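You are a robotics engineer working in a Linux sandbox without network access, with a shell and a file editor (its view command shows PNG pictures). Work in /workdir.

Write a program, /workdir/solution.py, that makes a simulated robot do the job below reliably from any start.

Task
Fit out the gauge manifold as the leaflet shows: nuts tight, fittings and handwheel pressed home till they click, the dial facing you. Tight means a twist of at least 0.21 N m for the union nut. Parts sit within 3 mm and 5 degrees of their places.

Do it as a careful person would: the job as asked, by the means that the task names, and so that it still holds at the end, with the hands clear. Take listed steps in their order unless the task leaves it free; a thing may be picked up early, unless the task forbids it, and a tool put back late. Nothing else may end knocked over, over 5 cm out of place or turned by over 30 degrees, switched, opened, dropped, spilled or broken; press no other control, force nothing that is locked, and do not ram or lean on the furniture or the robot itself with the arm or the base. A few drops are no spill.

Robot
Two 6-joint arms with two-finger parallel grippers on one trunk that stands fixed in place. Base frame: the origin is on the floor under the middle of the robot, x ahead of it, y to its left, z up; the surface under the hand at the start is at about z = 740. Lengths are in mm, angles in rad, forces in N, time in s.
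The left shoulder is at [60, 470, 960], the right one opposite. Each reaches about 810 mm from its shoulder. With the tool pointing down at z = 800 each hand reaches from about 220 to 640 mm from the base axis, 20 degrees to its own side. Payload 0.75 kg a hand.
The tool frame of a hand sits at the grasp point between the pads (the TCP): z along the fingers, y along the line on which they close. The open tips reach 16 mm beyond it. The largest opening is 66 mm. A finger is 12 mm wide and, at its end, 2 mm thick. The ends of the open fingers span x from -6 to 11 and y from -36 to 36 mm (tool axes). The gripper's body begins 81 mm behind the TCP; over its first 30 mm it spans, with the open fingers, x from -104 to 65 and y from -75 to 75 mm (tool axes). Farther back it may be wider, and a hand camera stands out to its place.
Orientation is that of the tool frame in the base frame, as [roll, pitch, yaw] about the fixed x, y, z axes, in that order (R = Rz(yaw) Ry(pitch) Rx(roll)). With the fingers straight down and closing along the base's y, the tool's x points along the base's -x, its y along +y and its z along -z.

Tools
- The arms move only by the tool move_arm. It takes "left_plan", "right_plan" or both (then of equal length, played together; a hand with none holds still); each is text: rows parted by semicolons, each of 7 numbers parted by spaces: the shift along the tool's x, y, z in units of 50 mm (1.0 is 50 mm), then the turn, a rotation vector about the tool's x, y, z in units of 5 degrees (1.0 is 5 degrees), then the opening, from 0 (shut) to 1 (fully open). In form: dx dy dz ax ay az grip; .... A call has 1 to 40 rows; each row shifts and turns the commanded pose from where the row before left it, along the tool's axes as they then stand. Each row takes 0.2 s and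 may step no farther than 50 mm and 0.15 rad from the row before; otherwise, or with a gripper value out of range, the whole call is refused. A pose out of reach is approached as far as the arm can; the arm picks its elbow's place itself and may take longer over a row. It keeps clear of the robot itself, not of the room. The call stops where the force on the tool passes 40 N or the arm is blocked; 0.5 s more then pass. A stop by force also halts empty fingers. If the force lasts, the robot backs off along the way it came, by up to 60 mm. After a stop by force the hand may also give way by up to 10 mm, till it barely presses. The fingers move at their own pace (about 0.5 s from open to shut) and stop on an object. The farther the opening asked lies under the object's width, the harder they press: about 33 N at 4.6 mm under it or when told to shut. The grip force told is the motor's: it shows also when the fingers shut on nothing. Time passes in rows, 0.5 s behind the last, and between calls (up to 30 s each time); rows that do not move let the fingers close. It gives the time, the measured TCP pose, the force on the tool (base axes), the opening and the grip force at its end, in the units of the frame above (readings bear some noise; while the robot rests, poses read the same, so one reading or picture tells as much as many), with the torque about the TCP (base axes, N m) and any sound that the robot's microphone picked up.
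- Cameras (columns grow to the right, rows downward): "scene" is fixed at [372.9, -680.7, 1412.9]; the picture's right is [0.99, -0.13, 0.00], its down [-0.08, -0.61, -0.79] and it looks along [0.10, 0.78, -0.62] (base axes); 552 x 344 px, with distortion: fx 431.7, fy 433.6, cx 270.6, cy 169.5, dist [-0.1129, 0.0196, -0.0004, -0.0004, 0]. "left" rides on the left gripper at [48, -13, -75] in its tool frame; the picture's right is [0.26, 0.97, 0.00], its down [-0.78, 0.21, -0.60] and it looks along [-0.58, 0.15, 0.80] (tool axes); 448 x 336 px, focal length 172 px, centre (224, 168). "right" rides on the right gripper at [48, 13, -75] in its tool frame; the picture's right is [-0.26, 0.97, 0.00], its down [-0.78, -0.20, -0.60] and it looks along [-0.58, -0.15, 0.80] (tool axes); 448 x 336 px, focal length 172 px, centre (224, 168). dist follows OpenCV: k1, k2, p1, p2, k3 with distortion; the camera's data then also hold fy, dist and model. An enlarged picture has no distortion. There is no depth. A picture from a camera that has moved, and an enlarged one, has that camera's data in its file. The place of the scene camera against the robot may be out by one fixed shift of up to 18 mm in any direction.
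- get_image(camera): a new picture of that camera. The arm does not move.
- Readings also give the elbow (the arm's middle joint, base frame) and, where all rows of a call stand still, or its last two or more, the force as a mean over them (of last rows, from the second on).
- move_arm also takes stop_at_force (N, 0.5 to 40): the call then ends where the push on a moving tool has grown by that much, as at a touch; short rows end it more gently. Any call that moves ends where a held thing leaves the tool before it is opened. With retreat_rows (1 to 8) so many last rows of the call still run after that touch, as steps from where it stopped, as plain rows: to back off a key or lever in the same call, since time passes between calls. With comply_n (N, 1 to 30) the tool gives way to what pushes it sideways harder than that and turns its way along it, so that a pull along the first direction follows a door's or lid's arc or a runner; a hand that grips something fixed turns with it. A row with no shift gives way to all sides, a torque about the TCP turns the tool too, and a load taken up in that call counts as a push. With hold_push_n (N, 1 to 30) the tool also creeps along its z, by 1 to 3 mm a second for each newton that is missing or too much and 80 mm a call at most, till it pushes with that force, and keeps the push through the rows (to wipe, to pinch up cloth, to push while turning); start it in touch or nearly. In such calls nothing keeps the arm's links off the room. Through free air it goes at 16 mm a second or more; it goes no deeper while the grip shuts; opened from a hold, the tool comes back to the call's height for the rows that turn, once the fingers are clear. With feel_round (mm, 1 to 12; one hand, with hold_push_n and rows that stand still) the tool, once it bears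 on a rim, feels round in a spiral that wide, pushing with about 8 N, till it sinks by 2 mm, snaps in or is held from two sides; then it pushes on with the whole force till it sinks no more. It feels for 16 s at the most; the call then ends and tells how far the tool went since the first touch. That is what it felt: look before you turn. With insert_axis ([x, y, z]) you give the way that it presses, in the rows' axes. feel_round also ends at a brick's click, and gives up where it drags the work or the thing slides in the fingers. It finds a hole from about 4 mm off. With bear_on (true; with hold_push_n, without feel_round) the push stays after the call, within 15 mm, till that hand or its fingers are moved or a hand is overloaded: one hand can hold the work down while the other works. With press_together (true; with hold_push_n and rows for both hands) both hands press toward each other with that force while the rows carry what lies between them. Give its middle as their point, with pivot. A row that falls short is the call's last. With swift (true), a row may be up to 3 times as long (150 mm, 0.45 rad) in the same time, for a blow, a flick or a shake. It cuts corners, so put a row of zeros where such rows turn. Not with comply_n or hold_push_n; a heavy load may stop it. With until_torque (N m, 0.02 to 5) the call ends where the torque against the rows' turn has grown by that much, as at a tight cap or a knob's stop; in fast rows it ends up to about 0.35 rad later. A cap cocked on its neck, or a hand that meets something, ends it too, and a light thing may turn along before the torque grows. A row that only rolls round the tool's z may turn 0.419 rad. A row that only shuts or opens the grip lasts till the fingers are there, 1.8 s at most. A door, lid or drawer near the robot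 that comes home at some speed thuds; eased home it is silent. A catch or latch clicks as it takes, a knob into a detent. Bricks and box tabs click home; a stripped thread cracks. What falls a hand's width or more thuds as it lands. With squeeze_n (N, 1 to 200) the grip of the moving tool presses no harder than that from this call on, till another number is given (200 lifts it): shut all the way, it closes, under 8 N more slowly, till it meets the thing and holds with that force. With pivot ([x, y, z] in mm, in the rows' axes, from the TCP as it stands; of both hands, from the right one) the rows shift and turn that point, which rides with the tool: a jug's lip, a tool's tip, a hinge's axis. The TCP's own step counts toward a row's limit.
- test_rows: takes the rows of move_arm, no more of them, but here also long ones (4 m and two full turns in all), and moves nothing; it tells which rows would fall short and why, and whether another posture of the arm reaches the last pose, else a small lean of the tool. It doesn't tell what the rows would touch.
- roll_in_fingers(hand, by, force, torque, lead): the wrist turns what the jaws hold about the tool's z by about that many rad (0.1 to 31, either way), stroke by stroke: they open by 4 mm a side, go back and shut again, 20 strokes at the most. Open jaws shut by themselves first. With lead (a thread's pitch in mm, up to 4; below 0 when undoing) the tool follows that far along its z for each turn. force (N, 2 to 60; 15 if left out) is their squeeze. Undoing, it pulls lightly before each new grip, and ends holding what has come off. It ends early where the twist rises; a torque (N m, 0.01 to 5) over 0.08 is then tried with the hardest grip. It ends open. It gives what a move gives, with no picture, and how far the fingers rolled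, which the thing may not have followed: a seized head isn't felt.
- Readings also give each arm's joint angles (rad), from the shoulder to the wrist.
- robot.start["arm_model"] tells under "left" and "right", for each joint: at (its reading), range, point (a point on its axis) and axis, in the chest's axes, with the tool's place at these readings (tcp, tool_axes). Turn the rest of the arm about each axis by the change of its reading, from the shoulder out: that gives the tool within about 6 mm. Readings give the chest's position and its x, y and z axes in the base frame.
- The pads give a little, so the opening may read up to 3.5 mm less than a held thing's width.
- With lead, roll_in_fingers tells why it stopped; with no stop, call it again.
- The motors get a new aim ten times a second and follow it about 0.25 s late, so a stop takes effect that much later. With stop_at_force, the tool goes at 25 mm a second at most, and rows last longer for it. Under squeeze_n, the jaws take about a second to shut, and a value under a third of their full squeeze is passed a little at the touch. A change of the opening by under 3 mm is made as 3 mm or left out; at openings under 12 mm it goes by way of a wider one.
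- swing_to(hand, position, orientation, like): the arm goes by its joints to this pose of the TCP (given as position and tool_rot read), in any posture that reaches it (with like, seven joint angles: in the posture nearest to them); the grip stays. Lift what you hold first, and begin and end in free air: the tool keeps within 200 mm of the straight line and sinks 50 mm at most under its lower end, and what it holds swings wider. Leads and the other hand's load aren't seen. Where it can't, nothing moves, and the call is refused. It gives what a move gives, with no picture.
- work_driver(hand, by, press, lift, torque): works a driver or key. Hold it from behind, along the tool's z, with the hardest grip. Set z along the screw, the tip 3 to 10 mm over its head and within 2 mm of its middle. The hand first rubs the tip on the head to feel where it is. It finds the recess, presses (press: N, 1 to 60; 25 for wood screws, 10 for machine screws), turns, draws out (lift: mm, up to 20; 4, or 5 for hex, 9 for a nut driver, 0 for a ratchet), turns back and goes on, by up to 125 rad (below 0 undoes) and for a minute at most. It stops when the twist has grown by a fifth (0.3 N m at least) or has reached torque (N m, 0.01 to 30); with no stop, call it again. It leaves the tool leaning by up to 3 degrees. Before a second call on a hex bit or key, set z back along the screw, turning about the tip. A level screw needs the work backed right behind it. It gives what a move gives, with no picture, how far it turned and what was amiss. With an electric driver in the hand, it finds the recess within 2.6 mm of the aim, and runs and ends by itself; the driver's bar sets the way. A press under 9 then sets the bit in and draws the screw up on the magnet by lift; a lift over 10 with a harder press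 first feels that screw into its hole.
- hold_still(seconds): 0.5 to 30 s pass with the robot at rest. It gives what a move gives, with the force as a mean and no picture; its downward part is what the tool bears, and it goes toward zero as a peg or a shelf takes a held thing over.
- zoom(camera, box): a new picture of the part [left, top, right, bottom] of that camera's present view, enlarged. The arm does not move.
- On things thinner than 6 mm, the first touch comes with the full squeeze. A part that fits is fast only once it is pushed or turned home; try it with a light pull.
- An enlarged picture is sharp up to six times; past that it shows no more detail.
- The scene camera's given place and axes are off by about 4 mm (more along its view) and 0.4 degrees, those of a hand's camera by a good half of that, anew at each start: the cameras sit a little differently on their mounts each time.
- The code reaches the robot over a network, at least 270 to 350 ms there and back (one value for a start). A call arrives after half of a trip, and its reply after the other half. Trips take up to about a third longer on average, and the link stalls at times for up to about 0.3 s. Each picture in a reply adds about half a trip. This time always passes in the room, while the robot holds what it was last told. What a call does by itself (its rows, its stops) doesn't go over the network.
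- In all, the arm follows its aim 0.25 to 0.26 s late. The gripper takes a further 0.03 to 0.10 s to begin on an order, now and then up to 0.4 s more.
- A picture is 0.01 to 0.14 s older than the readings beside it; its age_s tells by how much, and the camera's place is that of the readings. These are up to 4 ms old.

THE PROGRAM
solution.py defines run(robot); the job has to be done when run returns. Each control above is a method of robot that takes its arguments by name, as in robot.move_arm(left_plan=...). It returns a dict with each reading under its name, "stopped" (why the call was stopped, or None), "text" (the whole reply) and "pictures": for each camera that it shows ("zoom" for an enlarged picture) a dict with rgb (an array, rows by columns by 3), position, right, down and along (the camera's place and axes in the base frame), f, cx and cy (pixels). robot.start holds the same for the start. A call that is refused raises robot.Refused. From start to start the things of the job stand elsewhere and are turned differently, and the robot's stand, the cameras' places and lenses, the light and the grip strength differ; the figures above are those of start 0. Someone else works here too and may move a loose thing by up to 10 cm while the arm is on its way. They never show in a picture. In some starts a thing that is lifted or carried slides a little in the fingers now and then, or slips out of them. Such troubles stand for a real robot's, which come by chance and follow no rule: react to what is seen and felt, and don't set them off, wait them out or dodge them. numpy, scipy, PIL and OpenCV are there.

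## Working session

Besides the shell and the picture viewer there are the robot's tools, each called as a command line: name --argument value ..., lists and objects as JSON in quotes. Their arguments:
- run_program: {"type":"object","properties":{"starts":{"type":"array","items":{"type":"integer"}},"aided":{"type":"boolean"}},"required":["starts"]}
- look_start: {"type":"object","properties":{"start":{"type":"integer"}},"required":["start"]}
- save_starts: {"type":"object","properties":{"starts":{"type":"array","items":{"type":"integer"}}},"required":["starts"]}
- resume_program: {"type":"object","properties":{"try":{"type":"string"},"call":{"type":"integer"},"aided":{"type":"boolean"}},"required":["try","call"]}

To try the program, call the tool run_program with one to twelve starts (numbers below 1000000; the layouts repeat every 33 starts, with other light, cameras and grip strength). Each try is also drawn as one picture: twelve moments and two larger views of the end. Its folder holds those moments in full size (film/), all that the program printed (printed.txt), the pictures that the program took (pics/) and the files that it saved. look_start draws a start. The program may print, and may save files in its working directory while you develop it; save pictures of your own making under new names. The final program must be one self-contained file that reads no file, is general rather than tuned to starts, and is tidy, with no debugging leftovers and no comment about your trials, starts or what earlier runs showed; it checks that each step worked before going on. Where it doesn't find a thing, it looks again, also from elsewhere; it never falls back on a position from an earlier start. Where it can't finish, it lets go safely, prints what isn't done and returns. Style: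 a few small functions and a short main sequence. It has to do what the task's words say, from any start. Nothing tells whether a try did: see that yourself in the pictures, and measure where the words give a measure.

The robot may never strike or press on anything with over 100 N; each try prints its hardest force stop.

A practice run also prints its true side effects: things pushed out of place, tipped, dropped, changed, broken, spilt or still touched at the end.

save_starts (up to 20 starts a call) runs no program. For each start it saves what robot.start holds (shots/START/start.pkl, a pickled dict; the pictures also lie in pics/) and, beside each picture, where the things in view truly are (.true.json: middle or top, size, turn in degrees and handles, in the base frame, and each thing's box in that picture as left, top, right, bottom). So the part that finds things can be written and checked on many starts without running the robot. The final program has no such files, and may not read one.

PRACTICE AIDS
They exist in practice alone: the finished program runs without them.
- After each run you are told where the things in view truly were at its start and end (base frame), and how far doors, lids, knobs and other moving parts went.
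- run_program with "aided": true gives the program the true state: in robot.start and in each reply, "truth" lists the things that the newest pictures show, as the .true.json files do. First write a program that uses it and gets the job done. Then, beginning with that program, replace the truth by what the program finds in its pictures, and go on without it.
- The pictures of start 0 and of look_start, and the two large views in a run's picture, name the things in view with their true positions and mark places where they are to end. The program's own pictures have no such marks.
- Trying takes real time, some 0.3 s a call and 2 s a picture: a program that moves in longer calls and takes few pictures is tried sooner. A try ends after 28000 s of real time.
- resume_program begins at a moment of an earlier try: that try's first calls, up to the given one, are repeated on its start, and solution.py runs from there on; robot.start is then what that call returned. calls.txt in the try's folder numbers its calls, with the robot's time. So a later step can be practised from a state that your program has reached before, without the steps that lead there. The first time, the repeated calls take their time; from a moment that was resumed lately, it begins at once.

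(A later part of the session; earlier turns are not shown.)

```bash
cd /workdir/dev; cat src/10_geometry.py src/20_vision.py
```

```text
"""Fit out the gauge manifold: ferrules, union nuts, fittings, handwheel.

All places are in the manifold's frame (mm): the origin is on the bench under
the bar, x runs across it away from the robot, y along it and z up.  Each arm
calibrates itself in that frame from its own camera's pictures of the manifold.
"""
from contextlib import suppress
from dataclasses import dataclass
from functools import cache
from itertools import combinations, product

import cv2
import numpy as np
from scipy.ndimage import gaussian_filter1d
from scipy.spatial.transform import Rotation

UP = np.array([0.0, 0.0, 1.0])
BENCH_Z = 740.0

# The manifold and its rack.
PORTS = {"dial": 120.0, "sensor": 54.0, "vent": -12.0, "hose": -78.0}
PORT_TOP, VALVE_Y, STEM_TOP = 56.0, -140.0, 62.0
FEET_Y = (87.0, -111.0)
RACK_X = 110.0
SLOTS = {"vent": -110.0, "dial": -40.0, "hose": 30.0, "sensor": 100.0}

# Each part as slices from its foot up: from, to, half sizes in x and y, radius.
SHAPES = {
    "ferrule": [(0, 12, 0, 0, 8)],
    "nut": [(0, 18.5, 0, 0, 16)],
    "handwheel": [(0, 14, 0, 0, 8), (14, 24, 0, 0, 16.5)],
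    "hose": [(0, 40, 0, 0, 6), (40, 52, 0, 0, 9), (52, 78, 0, 0, 7)],
    "vent": [(0, 40, 0, 0, 6), (40, 56, 0, 0, 11), (56, 70, 0, 0, 12.5)],
    "sensor": [(0, 40, 0, 0, 6), (40, 88, 0, 0, 15), (88, 96, 0, 0, 6)],
    "dial": [(0, 47, 0, 0, 7), (54, 89, 11, 24.5, 0), (47, 96, 11, 17, 0)],
}

# The arms.
UPPER_ARM, FOREARM, HAND, ELBOW_BEND = 305.87, 300.0, 199.8, 0.196
SHOULDERS = {"left": np.array([60.0, 470.0, 960.0]), "right": np.array([60.0, -470.0, 960.0])}
FULL_OPENING = 66.0
PAD_X, TIP_Z = 3.15, 16.0


class Failed(Exception):
    """A step could not be done."""


class Upset(Failed):
    """A move did not go as planned, but the step may be tried again."""


# ---------------------------------------------------------------- geometry

def vec(*values):
    return np.array(values, float)


def unit(v):
    return v / np.linalg.norm(v, axis=-1, keepdims=True)


def rot_z(a):
    c, s, o = np.cos(a), np.sin(a), 0.0 * a
    return np.array([[c, s, o], [-s, c, o], [o, o, o + 1]]).T


def rot_y(a):
    c, s, o = np.cos(a), np.sin(a), 0.0 * a
    return np.array([[c, o, -s], [o, o + 1, o], [s, o, c]]).T


def turn(rotvec):
    return Rotation.from_rotvec(rotvec).as_matrix()


def rotvec(R):
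    return Rotation.from_matrix(R).as_rotvec()


def attitude(yaw, tilt):
    """Tool axes: fingers down, leaning `tilt` degrees toward the heading `yaw`."""
    return rot_z(np.radians(yaw)) @ rot_y(np.pi - np.radians(tilt))


@dataclass
class Pose:
    """A place and axes, or a row of such."""
    p: np.ndarray
    R: np.ndarray

    def __matmul__(self, other):
        if isinstance(other, Pose):
            return Pose(self.p + (self.R @ other.p[..., None])[..., 0], self.R @ other.R)
        return (self.p[:, None] if self.p.ndim > 1 else self.p) + np.asarray(other, float) @ self.R.swapaxes(-1, -2)

    def __getitem__(self, which):
        return Pose(self.p[which], self.R[which])

    def inv(self):
        return Pose(-self.R.T @ self.p, self.R.T)

    def shifted(self, by):
        return Pose(self.p + by, self.R)

    def nudged(self, step):
        """Shifted by step[:3] and turned about its own origin by step[3:]."""
        return Pose(self.p + step[:3], turn(step[3:]) @ self.R)

    def minus(self, other):
        return np.r_[self.p - other.p, rotvec(self.R @ other.R.T)]

    def swung(self, centre, angle):
        """Turned about the upright line through `centre`."""
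        Q = rot_z(angle)
        return Pose(centre + Q @ (self.p - centre), Q @ self.R)


def upright(p, yaw=0.0):
    return Pose(np.array(p, float), rot_z(yaw))


def links(q):
    """Joint points, joint axes and tool pose, measured from the shoulder, for joint angles or a row of such."""
    q = q.T
    waist = rot_z(q[0])
    fore = waist @ rot_y(q[1] + q[2])
    rolled = fore @ rot_z(q[3])
    R = rolled @ rot_y(q[4]) @ rot_z(q[5])
    elbow = UPPER_ARM * (waist @ rot_y(q[1] + ELBOW_BEND))[..., 2]
    wrist = elbow + FOREARM * fore[..., 2]
    points = np.array([0 * elbow, 0 * elbow, elbow, wrist, wrist, wrist])
    axes = np.array([waist[..., 2], waist[..., 1], waist[..., 1], fore[..., 2], rolled[..., 1], R[..., 2]])
    return points, axes, Pose(wrist + HAND * R[..., 2], R)


def forward(q):
    return links(q)[2]


def inverse(pose):
    """Joint angles for a tool pose measured from the shoulder."""
    x, y, z = (pose.p - HAND * pose.R[..., 2]).T
    bend = np.arccos(np.clip((x * x + y * y + z * z - UPPER_ARM ** 2 - FOREARM ** 2) / (2 * UPPER_ARM * FOREARM), -1, 1))
    lean = np.arctan2(np.hypot(x, y), z) - np.arctan2(FOREARM * np.sin(bend), UPPER_ARM + FOREARM * np.cos(bend))
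    waist = np.arctan2(y, x)
    W = (rot_y(-lean - bend) @ rot_z(-waist) @ pose.R).T
    return vec(waist, lean - ELBOW_BEND, bend + ELBOW_BEND, np.arctan2(W[2, 1], W[2, 0]),
               np.arccos(np.clip(W[2, 2], -1, 1)), np.arctan2(W[1, 2], -W[0, 2])).T


def jacobian(q, point):
    """How a point riding on the tool shifts, and the tool turns, with each joint."""
    points, axes, _ = links(q)
    return np.vstack([np.cross(axes, point - points).T, axes.T])


def solid(x, y, z0, z1, half_x=0.0, half_y=0.0, radius=0.0):
    """An upright box, cylinder or rounded box."""
    return vec(x, y, z0, z1, half_x, half_y, radius)


def beyond(a, b):
    """Signed distance to a corner, from those to its two faces."""
    return np.where((a > 0) & (b > 0), np.sqrt(a * a + b * b), np.maximum(a, b))


def distances(points, solids):
    """Signed distance from each point to each solid."""
    s, p = np.asarray(solids), points[..., None, :]
    side = beyond(np.abs(p[..., 0] - s[:, 0]) - s[:, 4], np.abs(p[..., 1] - s[:, 1]) - s[:, 5]) - s[:, 6]
    return beyond(side, np.maximum(s[:, 2] - p[..., 2], p[..., 2] - s[:, 3]))


def clearance(points, solids, enough=20.0):
    """The least distance from a cloud of points, or from each of several, to the solids, up to `enough`."""
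    s, corners = np.asarray(solids), points.reshape(-1, 3)
    half = s[:, 4:6] + s[:, 6:] + enough
    near = ((np.c_[s[:, :2] - half, s[:, 2] - enough] < corners.max(0))
            & (np.c_[s[:, :2] + half, s[:, 3] + enough] > corners.min(0))).all(1)
    return distances(points, s[near]).min((-2, -1), initial=enough)


def hidden(eye, points, solids):
    """Which points have a solid's bounding box between them and the eye."""
    s = np.asarray(solids)
    half = s[:, 4:6] + 0.9 * s[:, 6:] - 0.5
    low, high = np.c_[s[:, :2] - half, s[:, 2] + 0.5], np.c_[s[:, :2] + half, s[:, 3] - 0.5]
    start, way = points[:, None], (eye - points)[:, None] + 1e-9
    a, b = (low - start) / way, (high - start) / way
    enter, leave = np.minimum(a, b).max(-1), np.maximum(a, b).min(-1)
    return ((enter < leave) & (leave > 0) & (enter < 1)).any(1)


def fixture_solids():
    solids = [solid(0, -4.7, 10, 38, 18.5, 164), solid(0, 172, 10, 38, 15, 14),
              solid(0, VALVE_Y, 38, 50, radius=13), solid(0, VALVE_Y, 50, STEM_TOP, radius=4),
              solid(RACK_X, -5, 0, 25, 15, 130), solid(RACK_X, -5, 0, 6.5, 15, 148)]
    solids += [solid(0, y, 0, 10.5, 39, 10.5) for y in FEET_Y]
    solids += [solid(x, y, 10, 13.7, radius=5.8) for x in (-31, 31) for y in FEET_Y]
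    return solids + [solid(0, y, 38, PORT_TOP, radius=12.5) for y in PORTS.values()]


@dataclass(eq=False)
class Part:
    """A part, with its frame at the middle of its foot and z along its axis."""
    kind: str
    pose: Pose
    fitted: bool = False

    @property
    def foot(self):
        return self.pose.p

    @property
    def standing(self):
        return self.pose.R[2, 2] > 0.97

    @property
    def middle(self):
        return self.pose @ middle_of(self.kind)

    def solids(self):
        solids, square = [], abs(self.pose.R[0, 0]) > 0.98
        for z0, z1, half_x, half_y, radius in SHAPES[self.kind]:
            if self.standing:
                x, y, _ = self.pose @ (UP * (z0 + z1) / 2)
                size = (half_x, half_y, radius) if square else (0, 0, np.hypot(half_x, half_y) + radius)
                solids.append(solid(x, y, self.foot[2] + z0, self.foot[2] + z1, *size))
            else:
                thick = radius + half_x
                spine = lattice([0], np.linspace(-1, 1, 3 if half_y else 1) * max(half_y - thick, 0),
                                np.linspace(z0 + 4, z1 - 4, int((z1 - z0) / 10) + 1))
                solids += [solid(x, y, 0, z + thick, radius=thick) for x, y, z in self.pose @ spine]
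        return solids


def middle_of(kind):
    return UP * SHAPES[kind][-1][1] / 2


def ring(z, radius, count):
    a = np.arange(count) * 2 * np.pi / count
    return np.c_[radius * np.cos(a), radius * np.sin(a), np.full(count, z)]


@cache
def hull_points(kind):
    return np.concatenate([ring(z, radius, 10) if radius else lattice([-half_x, half_x], [-half_y, 0, half_y], [z])
                           for z0, z1, half_x, half_y, radius in SHAPES[kind] for z in np.linspace(z0, z1, 3)])


def finger_corners(width, side):
    """Cross-sections (level, corner, xyz) of one finger in the tool frame."""
    levels = [(TIP_Z, -1.7, 8.0, 0.0, 2.4), (-32, -20, 18.5, 4.7, 23), (-48, -29, 30, 6, 26), (-72, -20, 21, 6, 27)]
    return np.array([[(x, side * (width / 2 + y), z) for x, y in ((x0, y0), (x1, y0), (x1, y1), (x0, y1))]
                     for z, x0, x1, y0, y1 in levels])


def lattice(xs, ys, zs):
    return np.stack(np.meshgrid(xs, ys, zs), -1).reshape(-1, 3).astype(float)


@cache
def hand_points(width, side):
    """Points on the fingers, and on the gripper's body and camera, in the tool frame."""
    fingers = []
    for corners in (finger_corners(width, 1), finger_corners(width, -1)):
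        rings = np.concatenate([np.linspace(a, b, count)[:-1] for a, b, count in zip(corners, corners[1:], (10, 4, 4))])
        fingers.append(np.linspace(rings, np.roll(rings, 1, 1), 4)[:-1].reshape(-1, 3))
    across, camera = np.linspace(-75, 75, 13), -side * vec(2, 13, 24)
    body = [lattice([-18, 0, 18], across, [-75]), lattice([-26, 26], across, [-97]),
            lattice(np.linspace(-102, -38, 6), np.linspace(-24, 24, 5), [-94]),
            lattice([55], camera, [-71]), lattice([43, 67], camera, [-83]),
            lattice([25], [-25, 0, 25], np.arange(-112, -215, -12))]
    return np.concatenate(fingers), np.concatenate(body)


# ---------------------------------------------------------------- pictures

class Picture:
    """A pinhole picture, the pose of its camera and the pixels that the hand covers."""

    def __init__(self, data, pose=None):
        self.rgb = data["rgb"].astype(np.float32)
        self.f, self.centre = data["f"], vec(data["cx"], data["cy"]) - 0.5
        self.size = vec(*self.rgb.shape[1::-1])
        axes = turn(rotvec(np.column_stack([data["right"], data["down"], data["along"]])))
        self.pose = pose or Pose(np.array(data["position"], float), axes)
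        self.covered = np.zeros(self.rgb.shape[:2], np.uint8)
        grey = self.rgb.mean(2)
        self.grey = grey / np.clip(np.percentile(grey, 75), 60, None)
        red, green, blue = cv2.split(np.log(cv2.GaussianBlur(self.rgb, (0, 0), 0.7) + 15))
        self.colour = cv2.merge([0.3 * (red + green + blue), red - green, green - blue])

    def pixels(self, local):
        return self.centre + self.f * local[..., :2] / np.maximum(local[..., 2:], 1.0)

    def project(self, points):
        return self.pixels(self.pose.inv() @ points)

    def on_level(self, uv, z):
        """Where the ray through a pixel meets the height z."""
        ray = self.pose.R @ np.r_[(uv - self.centre) / self.f, 1.0]
        return self.pose.p + ray * (z - self.pose.p[2]) / min(ray[2], -1e-6)

    def paint(self, mask, points, border):
        """Mark in a mask the convex body that the points span."""
        hull = cv2.convexHull(self.project(points).clip(-1e4, 1e4).astype(np.int32))
        cv2.fillConvexPoly(mask, hull, 1)
        cv2.polylines(mask, [hull], True, 1, border)

    def shows(self, uv):
        inside = ((uv > 3) & (uv < self.size - 4)).all(-1)
        u, v = np.moveaxis(np.round(uv).clip(0, self.size - 1).astype(int), -1, 0)
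        return inside & (self.covered[v, u] == 0)


# An edge model is an array (sample, 3, xyz) of point, tangent and way to the brighter side.

def line(a, b, bright, count):
    a, b = vec(*a), vec(*b)
    points = a + (np.arange(count)[:, None] + 0.5) / count * (b - a)
    return np.stack(np.broadcast_arrays(points, unit(b - a), vec(*bright)), 1)


def circle(centre, radius, bright_outside, count=24):
    a = np.arange(count) * 2 * np.pi / count
    out = np.c_[np.cos(a), np.sin(a), 0 * a]
    return np.stack([vec(*centre) + radius * out, np.cross(UP, out), out if bright_outside else -out], 1)


def hexagon(centre, radius):
    corners = [centre + radius * vec(np.sin(a), np.cos(a), 0) for a in np.arange(7) * np.pi / 3]
    return np.concatenate([line(a, b, unit(centre - (a + b) / 2), 2) for a, b in zip(corners, corners[1:])])


def outline(a, b, out, z0, z1, eye, bright_outside, count):
    """The outline of an upright face from a to b: its foot if it faces the eye, else its top."""
    out = vec(*out, 0)
    z = z0 if (eye[:2] - a) @ out[:2] > 0 else z1
    return line((*a, z), (*b, z), out if bright_outside else -out, count)


def fixture_edges(eye):
    edges = [hexagon(vec(x, y, 13.7), 5.8) for x in (-31, 31) for y in FEET_Y]
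    edges += [hexagon(vec(RACK_X + 0.7, y, 6.7), 5.9) for y in (-144.8, 135.2)]
    for y in PORTS.values():
        edges += [circle((0, y, PORT_TOP), 8.77, True), circle((0, y, PORT_TOP), 11.73, False)]
    edges.append(outline((-15, -168.5), (15, -168.5), (0, -1), 9.6, 38.1, eye, False, 5))
    for s in (-1, 1):
        edges.append(outline((18.5 * s, -165), (18.5 * s, 155), (s, 0), 9.6, 38.1, eye, False, 30))
        x = RACK_X + 0.7 + 14.9 * s
        edges.append(outline((x, -130), (x, 120), (s, 0), 0, 25, eye, True, 24))
        for y in FEET_Y:
            edges.append(outline((39.2 * s, y - 8), (39.2 * s, y + 8), (s, 0), 0, 10.6, eye, True, 5))
            edges += [outline((22 * s, y + 10.5 * t), (38 * s, y + 10.5 * t), (0, t), 0, 10.6, eye, True, 5)
                      for t in (-1, 1)]
    return np.concatenate(edges)


def finger_edges(width):
    edges = []
    for s in (-1, 1):
        y = s * width / 2
        outer, back = vec(8.0, y + 2.4 * s, TIP_Z), vec(0.206, 0.425 * s, -1)
        inner, flank = vec(-1.7, y, TIP_Z), vec(-0.35, 0.096 * s, -1)
        edges += [line(outer + back, outer + 25 * back, (0, s, 1), 14),
                  line((7.0, y, TIP_Z), (-0.7, y, TIP_Z), (0, -s, 0), 10),
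                  line(inner + flank, inner + 40 * flank, (0, -s, 0), 14)]
    return np.concatenate(edges)


def project_edges(pic, edges, in_camera):
    """Pixels of the samples and their normals toward the brighter side."""
    points = edges[:, 0]
    uv = pic.pixels(in_camera @ points)
    along = pic.pixels(in_camera @ (points + 0.1 * edges[:, 1])) - uv
    bright = pic.pixels(in_camera @ (points + 0.1 * edges[:, 2])) - uv
    normal = unit(np.c_[-along[:, 1], along[:, 0]] + 1e-12)
    return uv, normal * np.sign((normal * bright).sum(1))[:, None]


def find_steps(image, uv, normal, reach):
    """Offset along each normal of the best step (dark to bright, or any change of colour), and its strength."""
    t = np.arange(-reach - 2, reach + 2.01, 0.5)
    at = (uv[:, None] + t[:, None] * normal[:, None]).astype(np.float32)
    profile = cv2.remap(image, at, None, cv2.INTER_LINEAR, borderMode=cv2.BORDER_REPLICATE)
    slope = 2 * gaussian_filter1d(profile, 1.6, axis=1, order=1, mode="nearest")
    if image.ndim == 3:
        slope = np.linalg.norm(slope, axis=2)
    peak = (slope >= np.roll(slope, 1, 1)) & (slope >= np.roll(slope, -1, 1)) & (np.abs(t) <= reach)
    merit = np.where(peak, slope * np.exp(-0.5 * (t / reach) ** 2), 0)
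    i, k = np.arange(len(uv)), merit.argmax(1).clip(1, len(t) - 2)
    before, top, after = slope[i, k - 1], slope[i, k], slope[i, k + 1]
    offset = t[k] + 0.25 * (before - after) / np.minimum(before - 2 * top + after, -1e-6)
    return offset, np.where(merit[i, k] > 0, top, 0)


PROBES = np.diag([1e-2] * 3 + [1e-4] * 3)


@dataclass
class Fit:
    pose: Pose
    information: np.ndarray
    found: int
    share: float

    @property
    def merit(self):
        return self.found * self.share ** 2


def align(pic, model, prior, spread, reach, start=None, thing=None):
    """Refine a pose until the model's edges lie on the picture's.

    model(pose) gives pairs of image and edges.  The pose is that of the edges'
    frame, or, where `thing` gives that frame, the pose of the camera.
    `spread` is the covariance of `prior`, `reach` the first search range in pixels.
    """
    pose, stiffness = start or prior, np.linalg.inv(spread)
    finest = 1.5 * np.sqrt(pic.f / 172)
    in_camera = (lambda x: x.inv() @ thing) if thing else (lambda x: pic.pose.inv() @ x)
    for reach in np.geomspace(max(reach, 1.5 * finest), finest, 5):
        points, normals, targets, weights = [], [], [], []
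        for image, edges in model(pose):
            uv, normal = project_edges(pic, edges, in_camera(pose))
            seen = pic.shows(uv)
            if not seen.any():
                return Fit(pose, np.zeros((6, 6)), 0, 0.0)
            offset, strength = find_steps(image, uv[seen], normal[seen], reach)
            points.append(edges[seen, 0])
            normals.append(normal[seen])
            targets.append(uv[seen] + offset[:, None] * normal[seen])
            weights.append(np.clip(strength / 0.05, 0, 1) * (strength > 0.012))
        points, normals, targets, weights = map(np.concatenate, (points, normals, targets, weights))

        def misfit(x):
            return ((pic.pixels(in_camera(x) @ points) - targets) * normals).sum(1)

        for _ in range(3):
            r = misfit(pose)
            J = np.array([(misfit(pose.nudged(d)) - r) / d.sum() for d in PROBES]).T
            w = weights ** 2 / (1 + (4 * r / reach) ** 2) / (0.4 * reach) ** 2
            information = J.T @ (w[:, None] * J)
            pose = pose.nudged(-np.linalg.solve(information + stiffness,
                                                J.T @ (w * r) + stiffness @ pose.minus(prior)))
    good = (weights > 0.25) & (np.abs(misfit(pose)) < 0.5 * finest)
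    return Fit(pose, information, int(good.sum()), good.sum() / max(len(good), 1))


def spread_of(shift, degrees):
    return np.diag(np.r_[np.broadcast_to(shift, 3), np.radians(np.broadcast_to(degrees, 3))] ** 2.0)


def edge_field(image, blur, floor):
    """Gradient directions of the image, fading out where it is flat."""
    smooth = cv2.GaussianBlur(image, (0, 0), blur)
    gradient = np.dstack([cv2.Sobel(smooth, cv2.CV_32F, 1, 0), cv2.Sobel(smooth, cv2.CV_32F, 0, 1)]) / 8
    return gradient / (np.linalg.norm(gradient, axis=2, keepdims=True) + floor)


def coarse_turns(pic, edges, degrees):
    """The few turns of the camera, within so many degrees, that best lay the edges on the picture."""
    field = edge_field(pic.grey, 1.6 * pic.f / 172, 0.012) * (pic.covered == 0)[..., None]
    _, normal = project_edges(pic, edges, pic.pose.inv())
    across, about = np.arange(-degrees, degrees + 0.1, 0.8), np.arange(-degrees, degrees + 0.1, 2.0) * 0.7
    turns = np.radians(np.stack(np.meshgrid(across, across, about), -1).reshape(-1, 3))
    local = pic.pose.inv() @ edges[:, 0]
    score = []
    for chunk in np.array_split(turns, len(turns) // 500 + 1):
        uv = pic.pixels(local @ turn(chunk))
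        u, v = np.moveaxis(np.round(uv).clip(0, pic.size - 1).astype(int), -1, 0)
        score.append((field[v, u] * normal).sum((1, 2)))
    score, best = np.concatenate(score), []
    for _ in range(4):
        best.append(turns[score.argmax()])
        score[np.linalg.norm((turns - best[-1]) * [1, 1, 0.5], axis=1) < np.radians(2)] = -np.inf
    return [Pose(pic.pose.p, pic.pose.R @ turn(t)) for t in best]


def locate_camera(pic, solids, spread):
    """Fit the camera's pose to the manifold in its picture; None if the manifold is not made out."""
    def model(pose):
        edges = fixture_edges(pose.p)
        return [(pic.grey, edges[~hidden(pose.p, edges[:, 0], solids)])]

    distance = np.linalg.norm(pic.pose.p - vec(0, np.clip(pic.pose.p[1], -150, 150), 40))
    doubt = np.sqrt(np.diag(spread)[3:].max()) + np.sqrt(np.diag(spread)[:3].max()) / distance
    if doubt > np.radians(1.2):
        starts, reach = coarse_turns(pic, model(pic.pose)[0][1], min(13, 3 * np.degrees(doubt))), 0.035
    else:
        starts, reach = [pic.pose], 2.5 * doubt
    fit = max((align(pic, model, pic.pose, spread, reach * pic.f, start, upright([0, 0, 0])) for start in starts),
              key=lambda fit: fit.merit)
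    return fit if fit.found >= (100 if len(starts) > 1 else 30) and fit.share > 0.55 else None


def colour_blobs(pic, channel):
    """Middles of the largest patches in which one colour channel clearly leads."""
    rgb = cv2.GaussianBlur(pic.rgb, (0, 0), 1)
    lead = (rgb[..., channel] + 10) / (np.delete(rgb, channel, 2).max(2) + 10)
    mask = (lead > (1.7, 1.25, 1.45)[channel]) & (pic.covered == 0)
    _, _, stats, middles = cv2.connectedComponentsWithStats(mask.astype(np.uint8))
    order = 1 + np.argsort(-stats[1:, cv2.CC_STAT_AREA])[:12]
    return [(middles[i], stats[i, cv2.CC_STAT_AREA]) for i in order]


def guess_manifold(pic, bench=BENCH_Z):
    """Rough pose of the manifold in the picture's frame, from the red vent and the blue sensor in the rack."""
    def candidates(channel, height, face):
        for uv, area in colour_blobs(pic, channel):
            place = pic.on_level(uv, bench + height)
            size = area * ((pic.pose.inv() @ place)[2] / pic.f) ** 2 / face
            if 0.25 < size < 2.5:
                yield place, abs(np.log(size))

    span, guesses = SLOTS["sensor"] - SLOTS["vent"], []
    for vent, vent_doubt in candidates(0, 68, 600):
        for sensor, sensor_doubt in candidates(2, 70, 1400):
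            way = sensor - vent
            stretch, heading = np.hypot(*way[:2]) / span, np.arctan2(-way[0], way[1])
            if 0.8 < stretch < 1.25 and abs(heading) < 0.8:
                middle = vec(*(vent + sensor)[:2] / 2, bench)
                origin = middle - rot_z(heading) @ vec(RACK_X, SLOTS["vent"] + span / 2, 0)
                guesses.append((vent_doubt + sensor_doubt + 8 * abs(stretch - 1), Pose(origin, rot_z(heading))))
    return min(guesses, key=lambda guess: guess[0])[1] if guesses else None
```

```bash
cd /workdir/dev; cat src/25_parts.py src/30_arm.py
```

```text
# ---------------------------------------------------------------- seeing the parts

# Each part as a body of revolution: heights over its foot and radii, outside and in its bore.
STEM = [(0.5, 5.8), (39.8, 5.8)]
PROFILES = {
    "ferrule": ([(0, 7.05), (0.8, 8.05), (11, 8.05), (12, 7.05)], [(0, 7.05), (1, 6.05), (11, 6.05), (12, 7.05)]),
    "nut": ([(1, 16.2), (17.7, 15.9), (18.5, 15.4)], [(0.4, 12.3), (14.4, 12.3), (14.4, 6.6), (17.3, 6.6), (18.5, 7.5)]),
    "handwheel": ([(0.3, 7.6), (14.5, 7.6), (14.5, 15.8), (23, 15.8), (24, 15.05)], []),
    "hose": (STEM + [(39.8, 8.85), (52, 8.85), (55.3, 6.85), (63.4, 5.1), (63.4, 6.85), (71.4, 5.1), (71.4, 6.85),
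                     (78.2, 4.7)], [(0.5, 3.7), (78.2, 3.7)]),
    "vent": (STEM + [(39.8, 10.9), (56.3, 10.9), (56.3, 12.45), (69.4, 12.35)], []),
    "sensor": (STEM + [(39.8, 14), (49.4, 14), (49.4, 14.95), (84.8, 14.95), (87.9, 13), (87.9, 5.9), (95.8, 5.9)], []),
    "dial": (STEM, []),
}
DIAL_FACE = vec(-10.7, 0, 71.3)
FURTHER_BODIES = {
    "dial": [(Pose(DIAL_FACE, rot_y(np.pi / 2)), [(0, 22.5), (2, 24.6), (21, 24.6)], [])],
    "handwheel": [(upright(lobe), [(15.5, 5.5), (22.5, 5.5)], []) for lobe in ring(0, 12.3, 6)],
}

# Tilts of its axis in which each part can rest on the bench.
RESTS = {"ferrule": (0, 90), "nut": (0, 90, 180), "handwheel": (0, 60, 90, 180), "hose": (90,), "vent": (85,),
         "sensor": (90,), "dial": (90, -90)}


def resting(kind, tilt, heading, place):
    """The pose of a part that rests on the bench with its middle over a place."""
    R = rot_z(np.radians(heading)) @ rot_y(np.radians(tilt))
    return Pose(vec(*(place - R @ middle_of(kind))[:2], -(hull_points(kind) @ R[2]).min()), R)


def body_edges(profile, bore, eye):
    """Rings and outlines of a body of revolution, with the eye in its frame."""
    edges = [circle((0, 0, z), r, True, int(14 + 2 * r)) for z, r in dict.fromkeys(profile + bore)]
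    for (z0, r0), (z1, r1) in zip(profile, profile[1:]):
        if z1 - z0 > 5:
            level = (r0 + (r1 - r0) * (eye[2] - z0) / (z1 - z0)) / (np.hypot(*eye[:2]) + 1e-6)
            for side in (-1, 1) * int(abs(level) < 1):
                out = rot_z(np.arctan2(eye[1], eye[0]) + side * np.arccos(level))[:, 0]
                edges.append(line(r0 * out + z0 * UP, r1 * out + z1 * UP, out, int((z1 - z0) / 2.5)))
    return np.concatenate(edges)


def part_edges(kind, eye):
    """The edges of a part that an eye at this place in its frame can see."""
    edges, bodies = [], [(upright([0, 0, 0]), *PROFILES[kind])] + FURTHER_BODIES.get(kind, [])
    for frame, profile, bore in bodies:
        local = body_edges(profile, bore, frame.inv() @ eye) @ frame.R.T
        local[:, 0] += frame.p
        edges.append(local)
    edges = np.concatenate(edges)
    rays = edges[:, :1] + np.geomspace(0.4, 80, 40)[:, None] * unit(eye - edges[:, :1])
    for frame, profile, bore in bodies:
        x, y, z = np.moveaxis(frame.inv() @ rays, -1, 0)
        outer, inner = (np.interp(z, *np.transpose(wall), 0, 0) if wall else -1 for wall in (profile, bore))
        free = ~((inner + 0.05 < np.hypot(x, y)) & (np.hypot(x, y) < outer - 0.05)).any(1)
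        edges, rays = edges[free], rays[free]
    return edges


def gradient_tensor(colour, blur, mask=1.0):
    """Local power of the colour's gradient, and its part in one direction as a complex number of twice that angle."""
    gradient = (cv2.Sobel(colour, cv2.CV_32F, 1, 0) + 1j * cv2.Sobel(colour, cv2.CV_32F, 0, 1)) / 8
    doubled, power = mask * (gradient ** 2).sum(2), mask * (np.abs(gradient) ** 2).sum(2)
    real, imaginary, power = cv2.split(cv2.GaussianBlur(np.dstack([doubled.real, doubled.imag, power]), (0, 0), blur))
    return power, real + 1j * imaginary


def spread_in(frame, pose, shift, degrees):
    """The spread of a pose that rides on a frame which may shift along, and turn about, its own axes."""
    lever = np.kron(np.eye(2), frame.R)
    lever[:3, 3:] = np.cross(frame.R.T, pose.p - frame.p).T
    return lever @ spread_of(shift, degrees) @ lever.T


DRAWS = np.random.default_rng(0).normal(size=(2000, 6)) * np.linspace(0, 1, 2000)[:, None] ** 0.25 * 1.4


def best_draws(pic, field, edges, pose, guess, within, count):
    """Scores and poses of the best few, no two alike, of many poses that move the edges by about so many mm."""
    prior, stiffness = guess[0], np.linalg.inv(guess[1])
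    scale = pic.f / np.linalg.norm(pose.p - pic.pose.p)
    centre, normal = project_edges(pic, edges, pic.pose.inv() @ pose)
    J = np.array([((pic.project(pose.nudged(d) @ edges[:, 0]) - centre) * normal).sum(1) / d.sum() for d in PROBES])
    steps = DRAWS @ np.linalg.cholesky(np.linalg.inv(stiffness + J @ J.T / (len(edges) + 1) / (within * scale) ** 2)).T
    uv = pic.project(Pose(pose.p + steps[:, :3], turn(steps[:, 3:]) @ pose.R) @ edges[:, 0])
    u, v = np.moveaxis(np.round(uv).clip(0, pic.size - 1).astype(int), -1, 0)
    off = steps + pose.minus(prior)
    score = ((field[v, u] * (normal @ [1, -1j]) ** 2).real * pic.shows(uv)).sum(1) - 0.6 * (off @ stiffness * off).sum(1)
    for _ in range(count):
        best = score.argmax()
        yield score[best], pose.nudged(steps[best]), guess
        score[np.abs(uv - uv[best]).max((1, 2), initial=0) < min(within, 2) * scale] = -np.inf


def locate_part(pic, kind, guesses, solids=None):
    """Fit a part's pose to the picture, searching ever more finely round each guess (a pose and its spread)."""
    def model(pose):
        edges = part_edges(kind, pose.inv() @ pic.pose.p)
        if solids is not None:
            edges = edges[~hidden(pic.pose.p, pose @ edges[:, 0], solids)]
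        return [(pic.colour, edges)]

    scale = pic.f / np.linalg.norm(guesses[0][0].p - pic.pose.p)
    tracks = [(0, guess[0], guess) for guess in guesses]
    for blur, within, branches, kept in ((1.1, np.inf, 4, 10), (0.45, 0.8, 3, 6), (0.2, 0.35, 1, 3)):
        power, directed = gradient_tensor(pic.colour, max(1.0, blur * scale))
        field = directed / (power + 0.012 ** 2 / blur)
        tracks = [draw for _, pose, guess in tracks
                  for draw in best_draws(pic, field, model(pose)[0][1], pose, guess, within, branches)]
        tracks = sorted(tracks, key=lambda track: -track[0])[:kept]
    return max((align(pic, model, *guess, 0.5 * scale, pose) for _, pose, guess in tracks), key=lambda fit: fit.merit)


def spin_doubt(kind, for_dial=0.1):
    """By how many degrees to vary a part's turn about its own axis, which shows only in some kinds."""
    return {"handwheel": 20, "dial": for_dial}.get(kind, 0.1)


def rest_guesses(kind, tilt, spot):
    """Guesses of a part's pose in one of its rests, with some bit of it seen at a spot."""
    if tilt % 180 == 0:
        size = SHAPES[kind][-1][-1]
        return [(resting(kind, tilt, 0, spot), spread_of([0.6 * size, 0.6 * size, 1], [0.5, 0.5, spin_doubt(kind)]))]
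    shift = [0.6 * middle_of(kind)[2] + 4, 8, 4]
    poses = [(resting(kind, tilt, heading, spot), upright(spot, np.radians(heading))) for heading in range(0, 360, 20)]
    return [(pose, spread_in(frame, pose, shift, [1, 4, 7])) for pose, frame in poses]


def strange_spots(pic, solids):
    """Pixels where the picture shows something on the plain bench that is not known, the clearest first."""
    known = pic.covered.copy()
    for x, y, z0, z1, half_x, half_y, radius in solids:
        corners = lattice([x - half_x, x + half_x], [y - half_y, y + half_y], [z0, z1 + 1])
        pic.paint(known, (corners[:, None] + ring(0, radius + 1.5, 12)).reshape(-1, 3), 4)
    power, directed = gradient_tensor(pic.colour, 3, known == 0)
    cornered = np.sqrt(np.maximum(power - np.abs(directed), 0))
    v, u = np.nonzero((cornered == cv2.dilate(cornered, np.ones((11, 11)))) & (cornered > 0.018))
    return np.c_[u, v][np.argsort(-cornered[v, u])]


def in_view(pic, camera, points, solids):
    """Which points a picture like this one would show well from another pose of the camera."""
    local = camera.inv() @ points
    seen = pic.shows(pic.pixels(local)) & (np.linalg.norm(local, axis=1) < 420) & (local[:, 2] > 100)
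    seen[seen] = ~hidden(camera.p, points[seen], solids)
    return seen


def looks_right(pic, part):
    """Whether the picture's colour where a part was fitted goes with its kind and the side it has up."""
    def colour_within(points):
        patch = np.zeros_like(pic.covered)
        pic.paint(patch, part.pose @ points, 1)
        return np.median(pic.colour[patch > pic.covered], 0) if (patch > pic.covered).any() else np.zeros(3)

    if part.kind == "dial":
        face_up = part.pose.R[2, 0] < 0
        face = DIAL_FACE + ring(0 if face_up else 21, 16, 8) @ rot_y(np.pi / 2).T
        return (colour_within(face)[0] > np.median(pic.colour[..., 0]) - 0.3) == face_up
    _, redness, yellowness = colour_within(hull_points(part.kind)[-30:])
    by_colour = "handwheel" if redness < -0.22 else "nut" if redness + yellowness > 0.4 else "ferrule"
    return part.kind in (by_colour, *SLOTS)


# ---------------------------------------------------------------- the arms

READING_NOISE = spread_of(0.35, 0.08)
ENCODER_STEP = 2 * np.pi / 4096
JOINT_PLAY = np.radians([0.1, 1.15, 0.25, 0.1, 0.1, 0.17])
JOINT_STIFFNESS = 1000 * vec(43, 265, 227, 10.4, 37, 10.4)
JOINT_SAG = np.radians([0.0, 0.8, -0.1, 0.0, 0.25, 0.0])
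PAD = vec(PAD_X, 0, 11)


def by_joints(start, end):
    count = int(np.abs((end - start) / [0.05, 0.05, 0.08, 0.1, 0.1, 0.12]).max()) + 1
    return list(np.linspace(start, end, count + 1)[1:])


class Arm:
    """One arm with its calibration, its camera and what is known of its joints' friction.

    The calibration holds the shoulder's place (3), the joints' zero errors (6)
    and the error of the camera's mount (6).
    """

    def __init__(self, robot, name):
        self.robot, self.name = robot, name
        self.side, self.clicks = 1 if name == "left" else -1, 0
        self.take(robot.start)
        self.aim, self.unloaded, self.opening = self.q, self.q, FULL_OPENING
        self.sag, self.play, self.sense = JOINT_SAG.copy(), JOINT_PLAY.copy(), np.zeros(6)
        self.mount = self.read.inv() @ Picture(robot.start["pictures"][name]).pose
        self.mount_spread = spread_of(2.5, 0.3)
        self.place_in(upright([0, 0, 0]))
        self.held = self.grasp = None
        self.shunned = []

    def take(self, reply):
        self.reply = reply
        self.read = Pose(vec(*reply[self.name + "_position"]),
                         Rotation.from_euler("xyz", reply[self.name + "_tool_rot"]).as_matrix())
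        coarse = np.delete(reply[self.name + "_joint angles"], 2) * [-self.side, 1, 1, -self.side, 1, -self.side]
        tool = forward(coarse)
        J = jacobian(coarse, tool.p)
        miss = self.read.shifted(-SHOULDERS[self.name]).minus(tool)
        self.q = coarse + ENCODER_STEP ** 2 / 12 * J.T @ np.linalg.solve(
            ENCODER_STEP ** 2 / 12 * J @ J.T + spread_of(0.25, 0.05), miss)
        self.width = reply[self.name + "_grip_width"]
        self.clicks += "snap" in reply.get("text", "")
        return reply

    # Calibration.

    def place_in(self, manifold):
        """Begin the calibration anew from a rough pose of the manifold in the base frame."""
        self.manifold, self.sightings = manifold, []
        self.first = np.r_[manifold.inv() @ SHOULDERS[self.name], -rotvec(manifold.R)[2], np.zeros(11)]
        self.calibration = self.first.copy()
        self.first_spread = np.diag(np.r_[18, 18, 5, np.radians([2.5, 1, 1, 3, 2, 3]), np.zeros(6)] ** 2)
        self.first_spread[9:, 9:] = self.mount_spread
        self.spread = self.first_spread

    @property
    def shoulder(self):
        return self.calibration[:3]

    @property
    def eye(self):
        """The camera's pose in the tool frame."""
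        return self.mount.nudged(self.calibration[9:])

    def tool_at(self, q):
        return forward(q + self.calibration[3:9]).shifted(self.shoulder)

    @property
    def pose(self):
        return self.tool_at(self.q)

    def joints_for(self, pose):
        return inverse(pose.shifted(-self.shoulder)) - self.calibration[3:9]

    def camera_at(self, q):
        """The camera's pose and its derivative by the calibration."""
        tool = self.tool_at(q)
        camera = tool @ self.eye
        joints = jacobian(q + self.calibration[3:9], camera.p - self.shoulder)
        return camera, np.hstack([np.eye(6)[:, :3], joints, np.kron(np.eye(2), tool.R)])

    def learn(self, fit):
        """Add a sighting of the manifold and solve the calibration again."""
        weight = np.linalg.solve(np.eye(6) + fit.information @ READING_NOISE, fit.information)
        self.sightings.append((self.q, fit.pose, weight))
        stiffness = np.linalg.inv(self.first_spread)
        for _ in range(3 if len(self.sightings) < 6 else 1):
            normal, pull = stiffness.copy(), stiffness @ (self.first - self.calibration)
            for q, seen, weight in self.sightings:
                camera, J = self.camera_at(q)
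                miss = seen.minus(camera)
                trust = 1.0 if len(self.sightings) < 6 else 1 / (1 + miss @ weight @ miss / 30)
                normal += trust * J.T @ weight @ J
                pull += trust * J.T @ weight @ miss
            self.spread = np.linalg.inv(normal)
            self.calibration = self.calibration + self.spread @ pull

    def measure_mount(self):
        """Find the camera's place on the hand from the open fingertips in its picture."""
        reply = self.robot.zoom(camera=self.name, box=[144, 92, 304, 212])
        pic = Picture(reply["pictures"]["zoom"], self.mount)
        edges, tool = finger_edges(self.width), upright([0, 0, 0])
        dark = np.minimum(pic.rgb.mean(2), 70) / 130
        rough = align(pic, lambda _: [(dark, edges)], self.mount, self.mount_spread, 30, thing=tool)
        fit = align(pic, lambda _: [(pic.grey, edges)], self.mount, self.mount_spread, 5, rough.pose, tool)
        if fit.share < 0.75:
            return False
        self.mount = fit.pose
        self.mount_spread = np.linalg.inv(fit.information + np.linalg.inv(self.mount_spread)) + spread_of(0.15, 0.02)
        return True

    # Pictures.

    def picture(self, around=None, radius=0.0):
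        """The whole view, or an enlarged one of a ball of that radius round a place."""
        camera = self.pose @ self.eye
        if around is None:
            data = self.robot.get_image(camera=self.name)["pictures"][self.name]
        else:
            view = self.robot.start["pictures"][self.name]
            local, size = camera.inv() @ around, vec(*view["rgb"].shape[1::-1])
            half = size / size[1] * np.clip(view["f"] * radius / local[2], size[1] / 12, size[1] / 2.1)
            middle = np.clip(vec(view["cx"], view["cy"]) + view["f"] * local[:2] / local[2], half, size - half)
            box = [int(v) for v in np.r_[middle - half, middle + half]]
            data = self.robot.zoom(camera=self.name, box=box)["pictures"]["zoom"]
        pic = Picture(data, camera)
        for side in (-1, 1):
            corners = self.pose @ finger_corners(self.width, side)
            pic.paint(pic.covered, corners[:2].reshape(-1, 3), 7)
            pic.paint(pic.covered, corners[1:].reshape(-1, 3), 7)
        return pic

    def sight(self, pic, solids):
        """Correct the picture's pose and the calibration by the manifold, if that is in view."""
        _, J = self.camera_at(self.q)
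        fit = locate_camera(pic, solids, J @ self.spread @ J.T + READING_NOISE)
        if fit:
            self.learn(fit)
            pic.pose = fit.pose
        return fit

    def look_in_hand(self):
        """Measure how the held part sits between the fingers."""
        kind, pose = self.held.kind, self.pose @ self.grasp
        pic = self.picture(pose @ middle_of(kind), middle_of(kind)[2] + 17)
        spin = spread_in(pose, pose, 0.01, [0.01, 0.01, spin_doubt(kind)])
        for slide, pivot, cant in ((1.5, 2.5, 1.2), (7, 9, 4)):
            spread = spread_in(self.pose @ upright(PAD), pose, [slide, 0.5, slide], [cant, pivot, 1.2]) + spin
            fit = locate_part(pic, kind, [(pose, spread)])
            if fit.found >= 25 and fit.share > 0.7:
                self.grasp = self.pose.inv() @ fit.pose
                return

    # Motion.

    def rows_through(self, aims):
        """Rows that lead the commanded pose through these joint angles."""
        rows = []
        for aim in aims:
            start, end = forward(self.aim), forward(aim)
            step = end.minus(start)
            count = int(max(np.linalg.norm(step[:3]) / 48, np.linalg.norm(step[3:]) / 0.145)) + 1
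            for k in range(count):
                R = start.nudged(step * k / count).R
                rows.append(np.r_[R.T @ step[:3] / 50, np.degrees(R.T @ step[3:]) / 5] / count)
            self.aim = aim
        return rows

    def play_rows(self, rows, **options):
        for at in range(0, len(rows), 40):
            plan = "; ".join(" ".join(f"{v:.5f}" for v in (*row, self.opening / FULL_OPENING))
                             for row in rows[at:at + 40])
            reply = self.take(self.robot.move_arm(**{self.name + "_plan": plan}, **options))
            if reply["stopped"] or "out of reach" in reply["text"]:
                self.aim = self.unloaded = self.q
                if options and "torque" in (reply["stopped"] or ""):
                    break
                raise Upset(reply["stopped"] or "a pose was out of reach")
        return self.reply

    def drive(self, path, push=None, **options):
        """Lead the joints along a path, aiming beyond it by their friction and sag.

        With `push`, the tool is in touch with something and presses down with that force.
        """
        aims, last, moved = [], self.q, False
        for q in path:
            moves = np.abs(q - last) > np.radians(0.015)
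            sense = np.where(moves, np.sign(q - last), self.sense * 0.3)
            self.unloaded = np.where(moves, q - self.sag, self.unloaded - self.sense * self.play) + sense * self.play
            aims.append(self.unloaded - (push or 0) * jacobian(q, forward(q).p)[2] / JOINT_STIFFNESS)
            self.sense, last, moved = sense, q, moves
        reply = self.play_rows(self.rows_through(aims) + [np.zeros(6)], **options)
        if push is None and not reply["stopped"]:
            self.sag = (self.sag + 0.5 * moved * (self.q - last)).clip(JOINT_SAG - 0.04, JOINT_SAG + 0.04)
        if self.held and not self.holding:
            raise Upset(f"the {self.held.kind} slipped out")
        return reply

    def step_to(self, goal, point, level):
        """Joint angles that bring a point of the tool to its place in the goal pose, or just over it if `level`.

        The waist and the wrist's pitch make the fine corrections, as they have the least friction.
        """
        miss = goal @ point - self.pose @ point
        J = jacobian(self.q + self.calibration[3:9], self.pose @ point - self.shoulder)[:3]
        step = self.joints_for(goal.shifted(-UP * miss[2] * level)) - self.q
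        step *= np.abs(step) > np.radians([np.inf, np.inf, 1.2, 0.5, np.inf, 0.7])
        fine = [0, 4] if level else [0, 4, 1]
        step[fine] = np.linalg.solve(J[:len(fine), fine], (miss - J @ step)[:len(fine)])
        return self.q + step

    def settle(self, goal, point, tolerance):
        """Bring a point of the tool exactly over its place in the goal pose; tell how far off it is."""
        for _ in range(10):
            miss = goal @ point - self.pose @ point
            if np.hypot(*miss[:2]) < tolerance and miss[2] > -1.2:
                break
            self.drive([self.step_to(goal, point, level=miss[2] > -1.2)])
        return goal @ point - self.pose @ point

    def press(self, goal, point, force, sink=1.0):
        """Push a point of the tool a step down (or pull it up) the line over its place in the goal pose.

        Tells its height over that place.
        """
        height = (self.pose @ point - goal @ point)[2]
        self.drive([self.step_to(goal.shifted(UP * (height - sink)), point, level=False)], push=force)
        return (self.pose @ point - goal @ point)[2]

    def lower(self, goal, point, tolerance, way=UP):
        """Come down to a pose in stages, keeping a point of the tool on the line that leads there."""
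        for _ in range(6):
            if (height := (self.pose @ point - goal @ point) @ way) > 6:
                self.settle(goal.shifted(way * height), point, 2.5)
                self.go(goal.shifted(way * max(3, height - 14)), step=5)
        return self.settle(goal, point, tolerance)

    def ease(self):
        """Stop pushing."""
        self.drive([self.q], push=0)

    @property
    def holding(self):
        return self.width > 8 and self.opening == 0

    @property
    def twist(self):
        """The torque with which the wrist turns a thing clockwise about the vertical."""
        return vec(*self.reply[self.name + "_ft_torque"]) @ self.read.R[:, 2] / self.read.R[2, 2]

    def straight(self, goal, step=30.0, start=None):
        """Joint angles along the straight line to a pose."""
        start = start or self.pose
        way = goal.minus(start)
        count = int(max(np.linalg.norm(way[:3]) / step, np.linalg.norm(way[3:]) / 0.11)) + 1
        return [self.joints_for(start.nudged(way * k / count)) for k in range(1, count + 1)]

    def go(self, goal, step=30.0):
        self.drive(self.straight(goal, step))

    def swing(self, goal):
        """Go by the joints, in free air."""
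        self.drive(by_joints(self.q, self.joints_for(goal)))

    def swing_exactly(self, goal):
        """Swing to a pose given outright, so that the commanded pose is known from here on."""
        q = self.joints_for(goal)
        tool = forward(q).shifted(SHOULDERS[self.name])
        self.take(self.robot.swing_to(hand=self.name, position=tool.p.tolist(),
                                      orientation=Rotation.from_matrix(tool.R).as_euler("xyz").tolist()))
        self.aim = self.unloaded = self.q if self.reply["stopped"] else q

    def grip(self, opening):
        self.opening = min(opening, FULL_OPENING)
        self.play_rows([np.zeros(6)] * 2)

    def stretch(self, pose):
        """Distance from the shoulder to the wrist."""
        return np.linalg.norm(pose.p - HAND * pose.R[..., 2] - self.shoulder, axis=-1)

    def within_reach(self, pose, limit=595.0):
        """The pose, drawn in toward the shoulder if it lies too far out."""
        w = pose.p - HAND * pose.R[:, 2] - self.shoulder
        excess = np.hypot(*w[:2]) - np.sqrt(limit ** 2 - w[2] ** 2)
        return pose.shifted(-max(excess, 0) * unit(w * [1, 1, 0]))

    def heading_to(self, place):
        return np.degrees(np.arctan2(*(place - self.shoulder)[1::-1]))
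```

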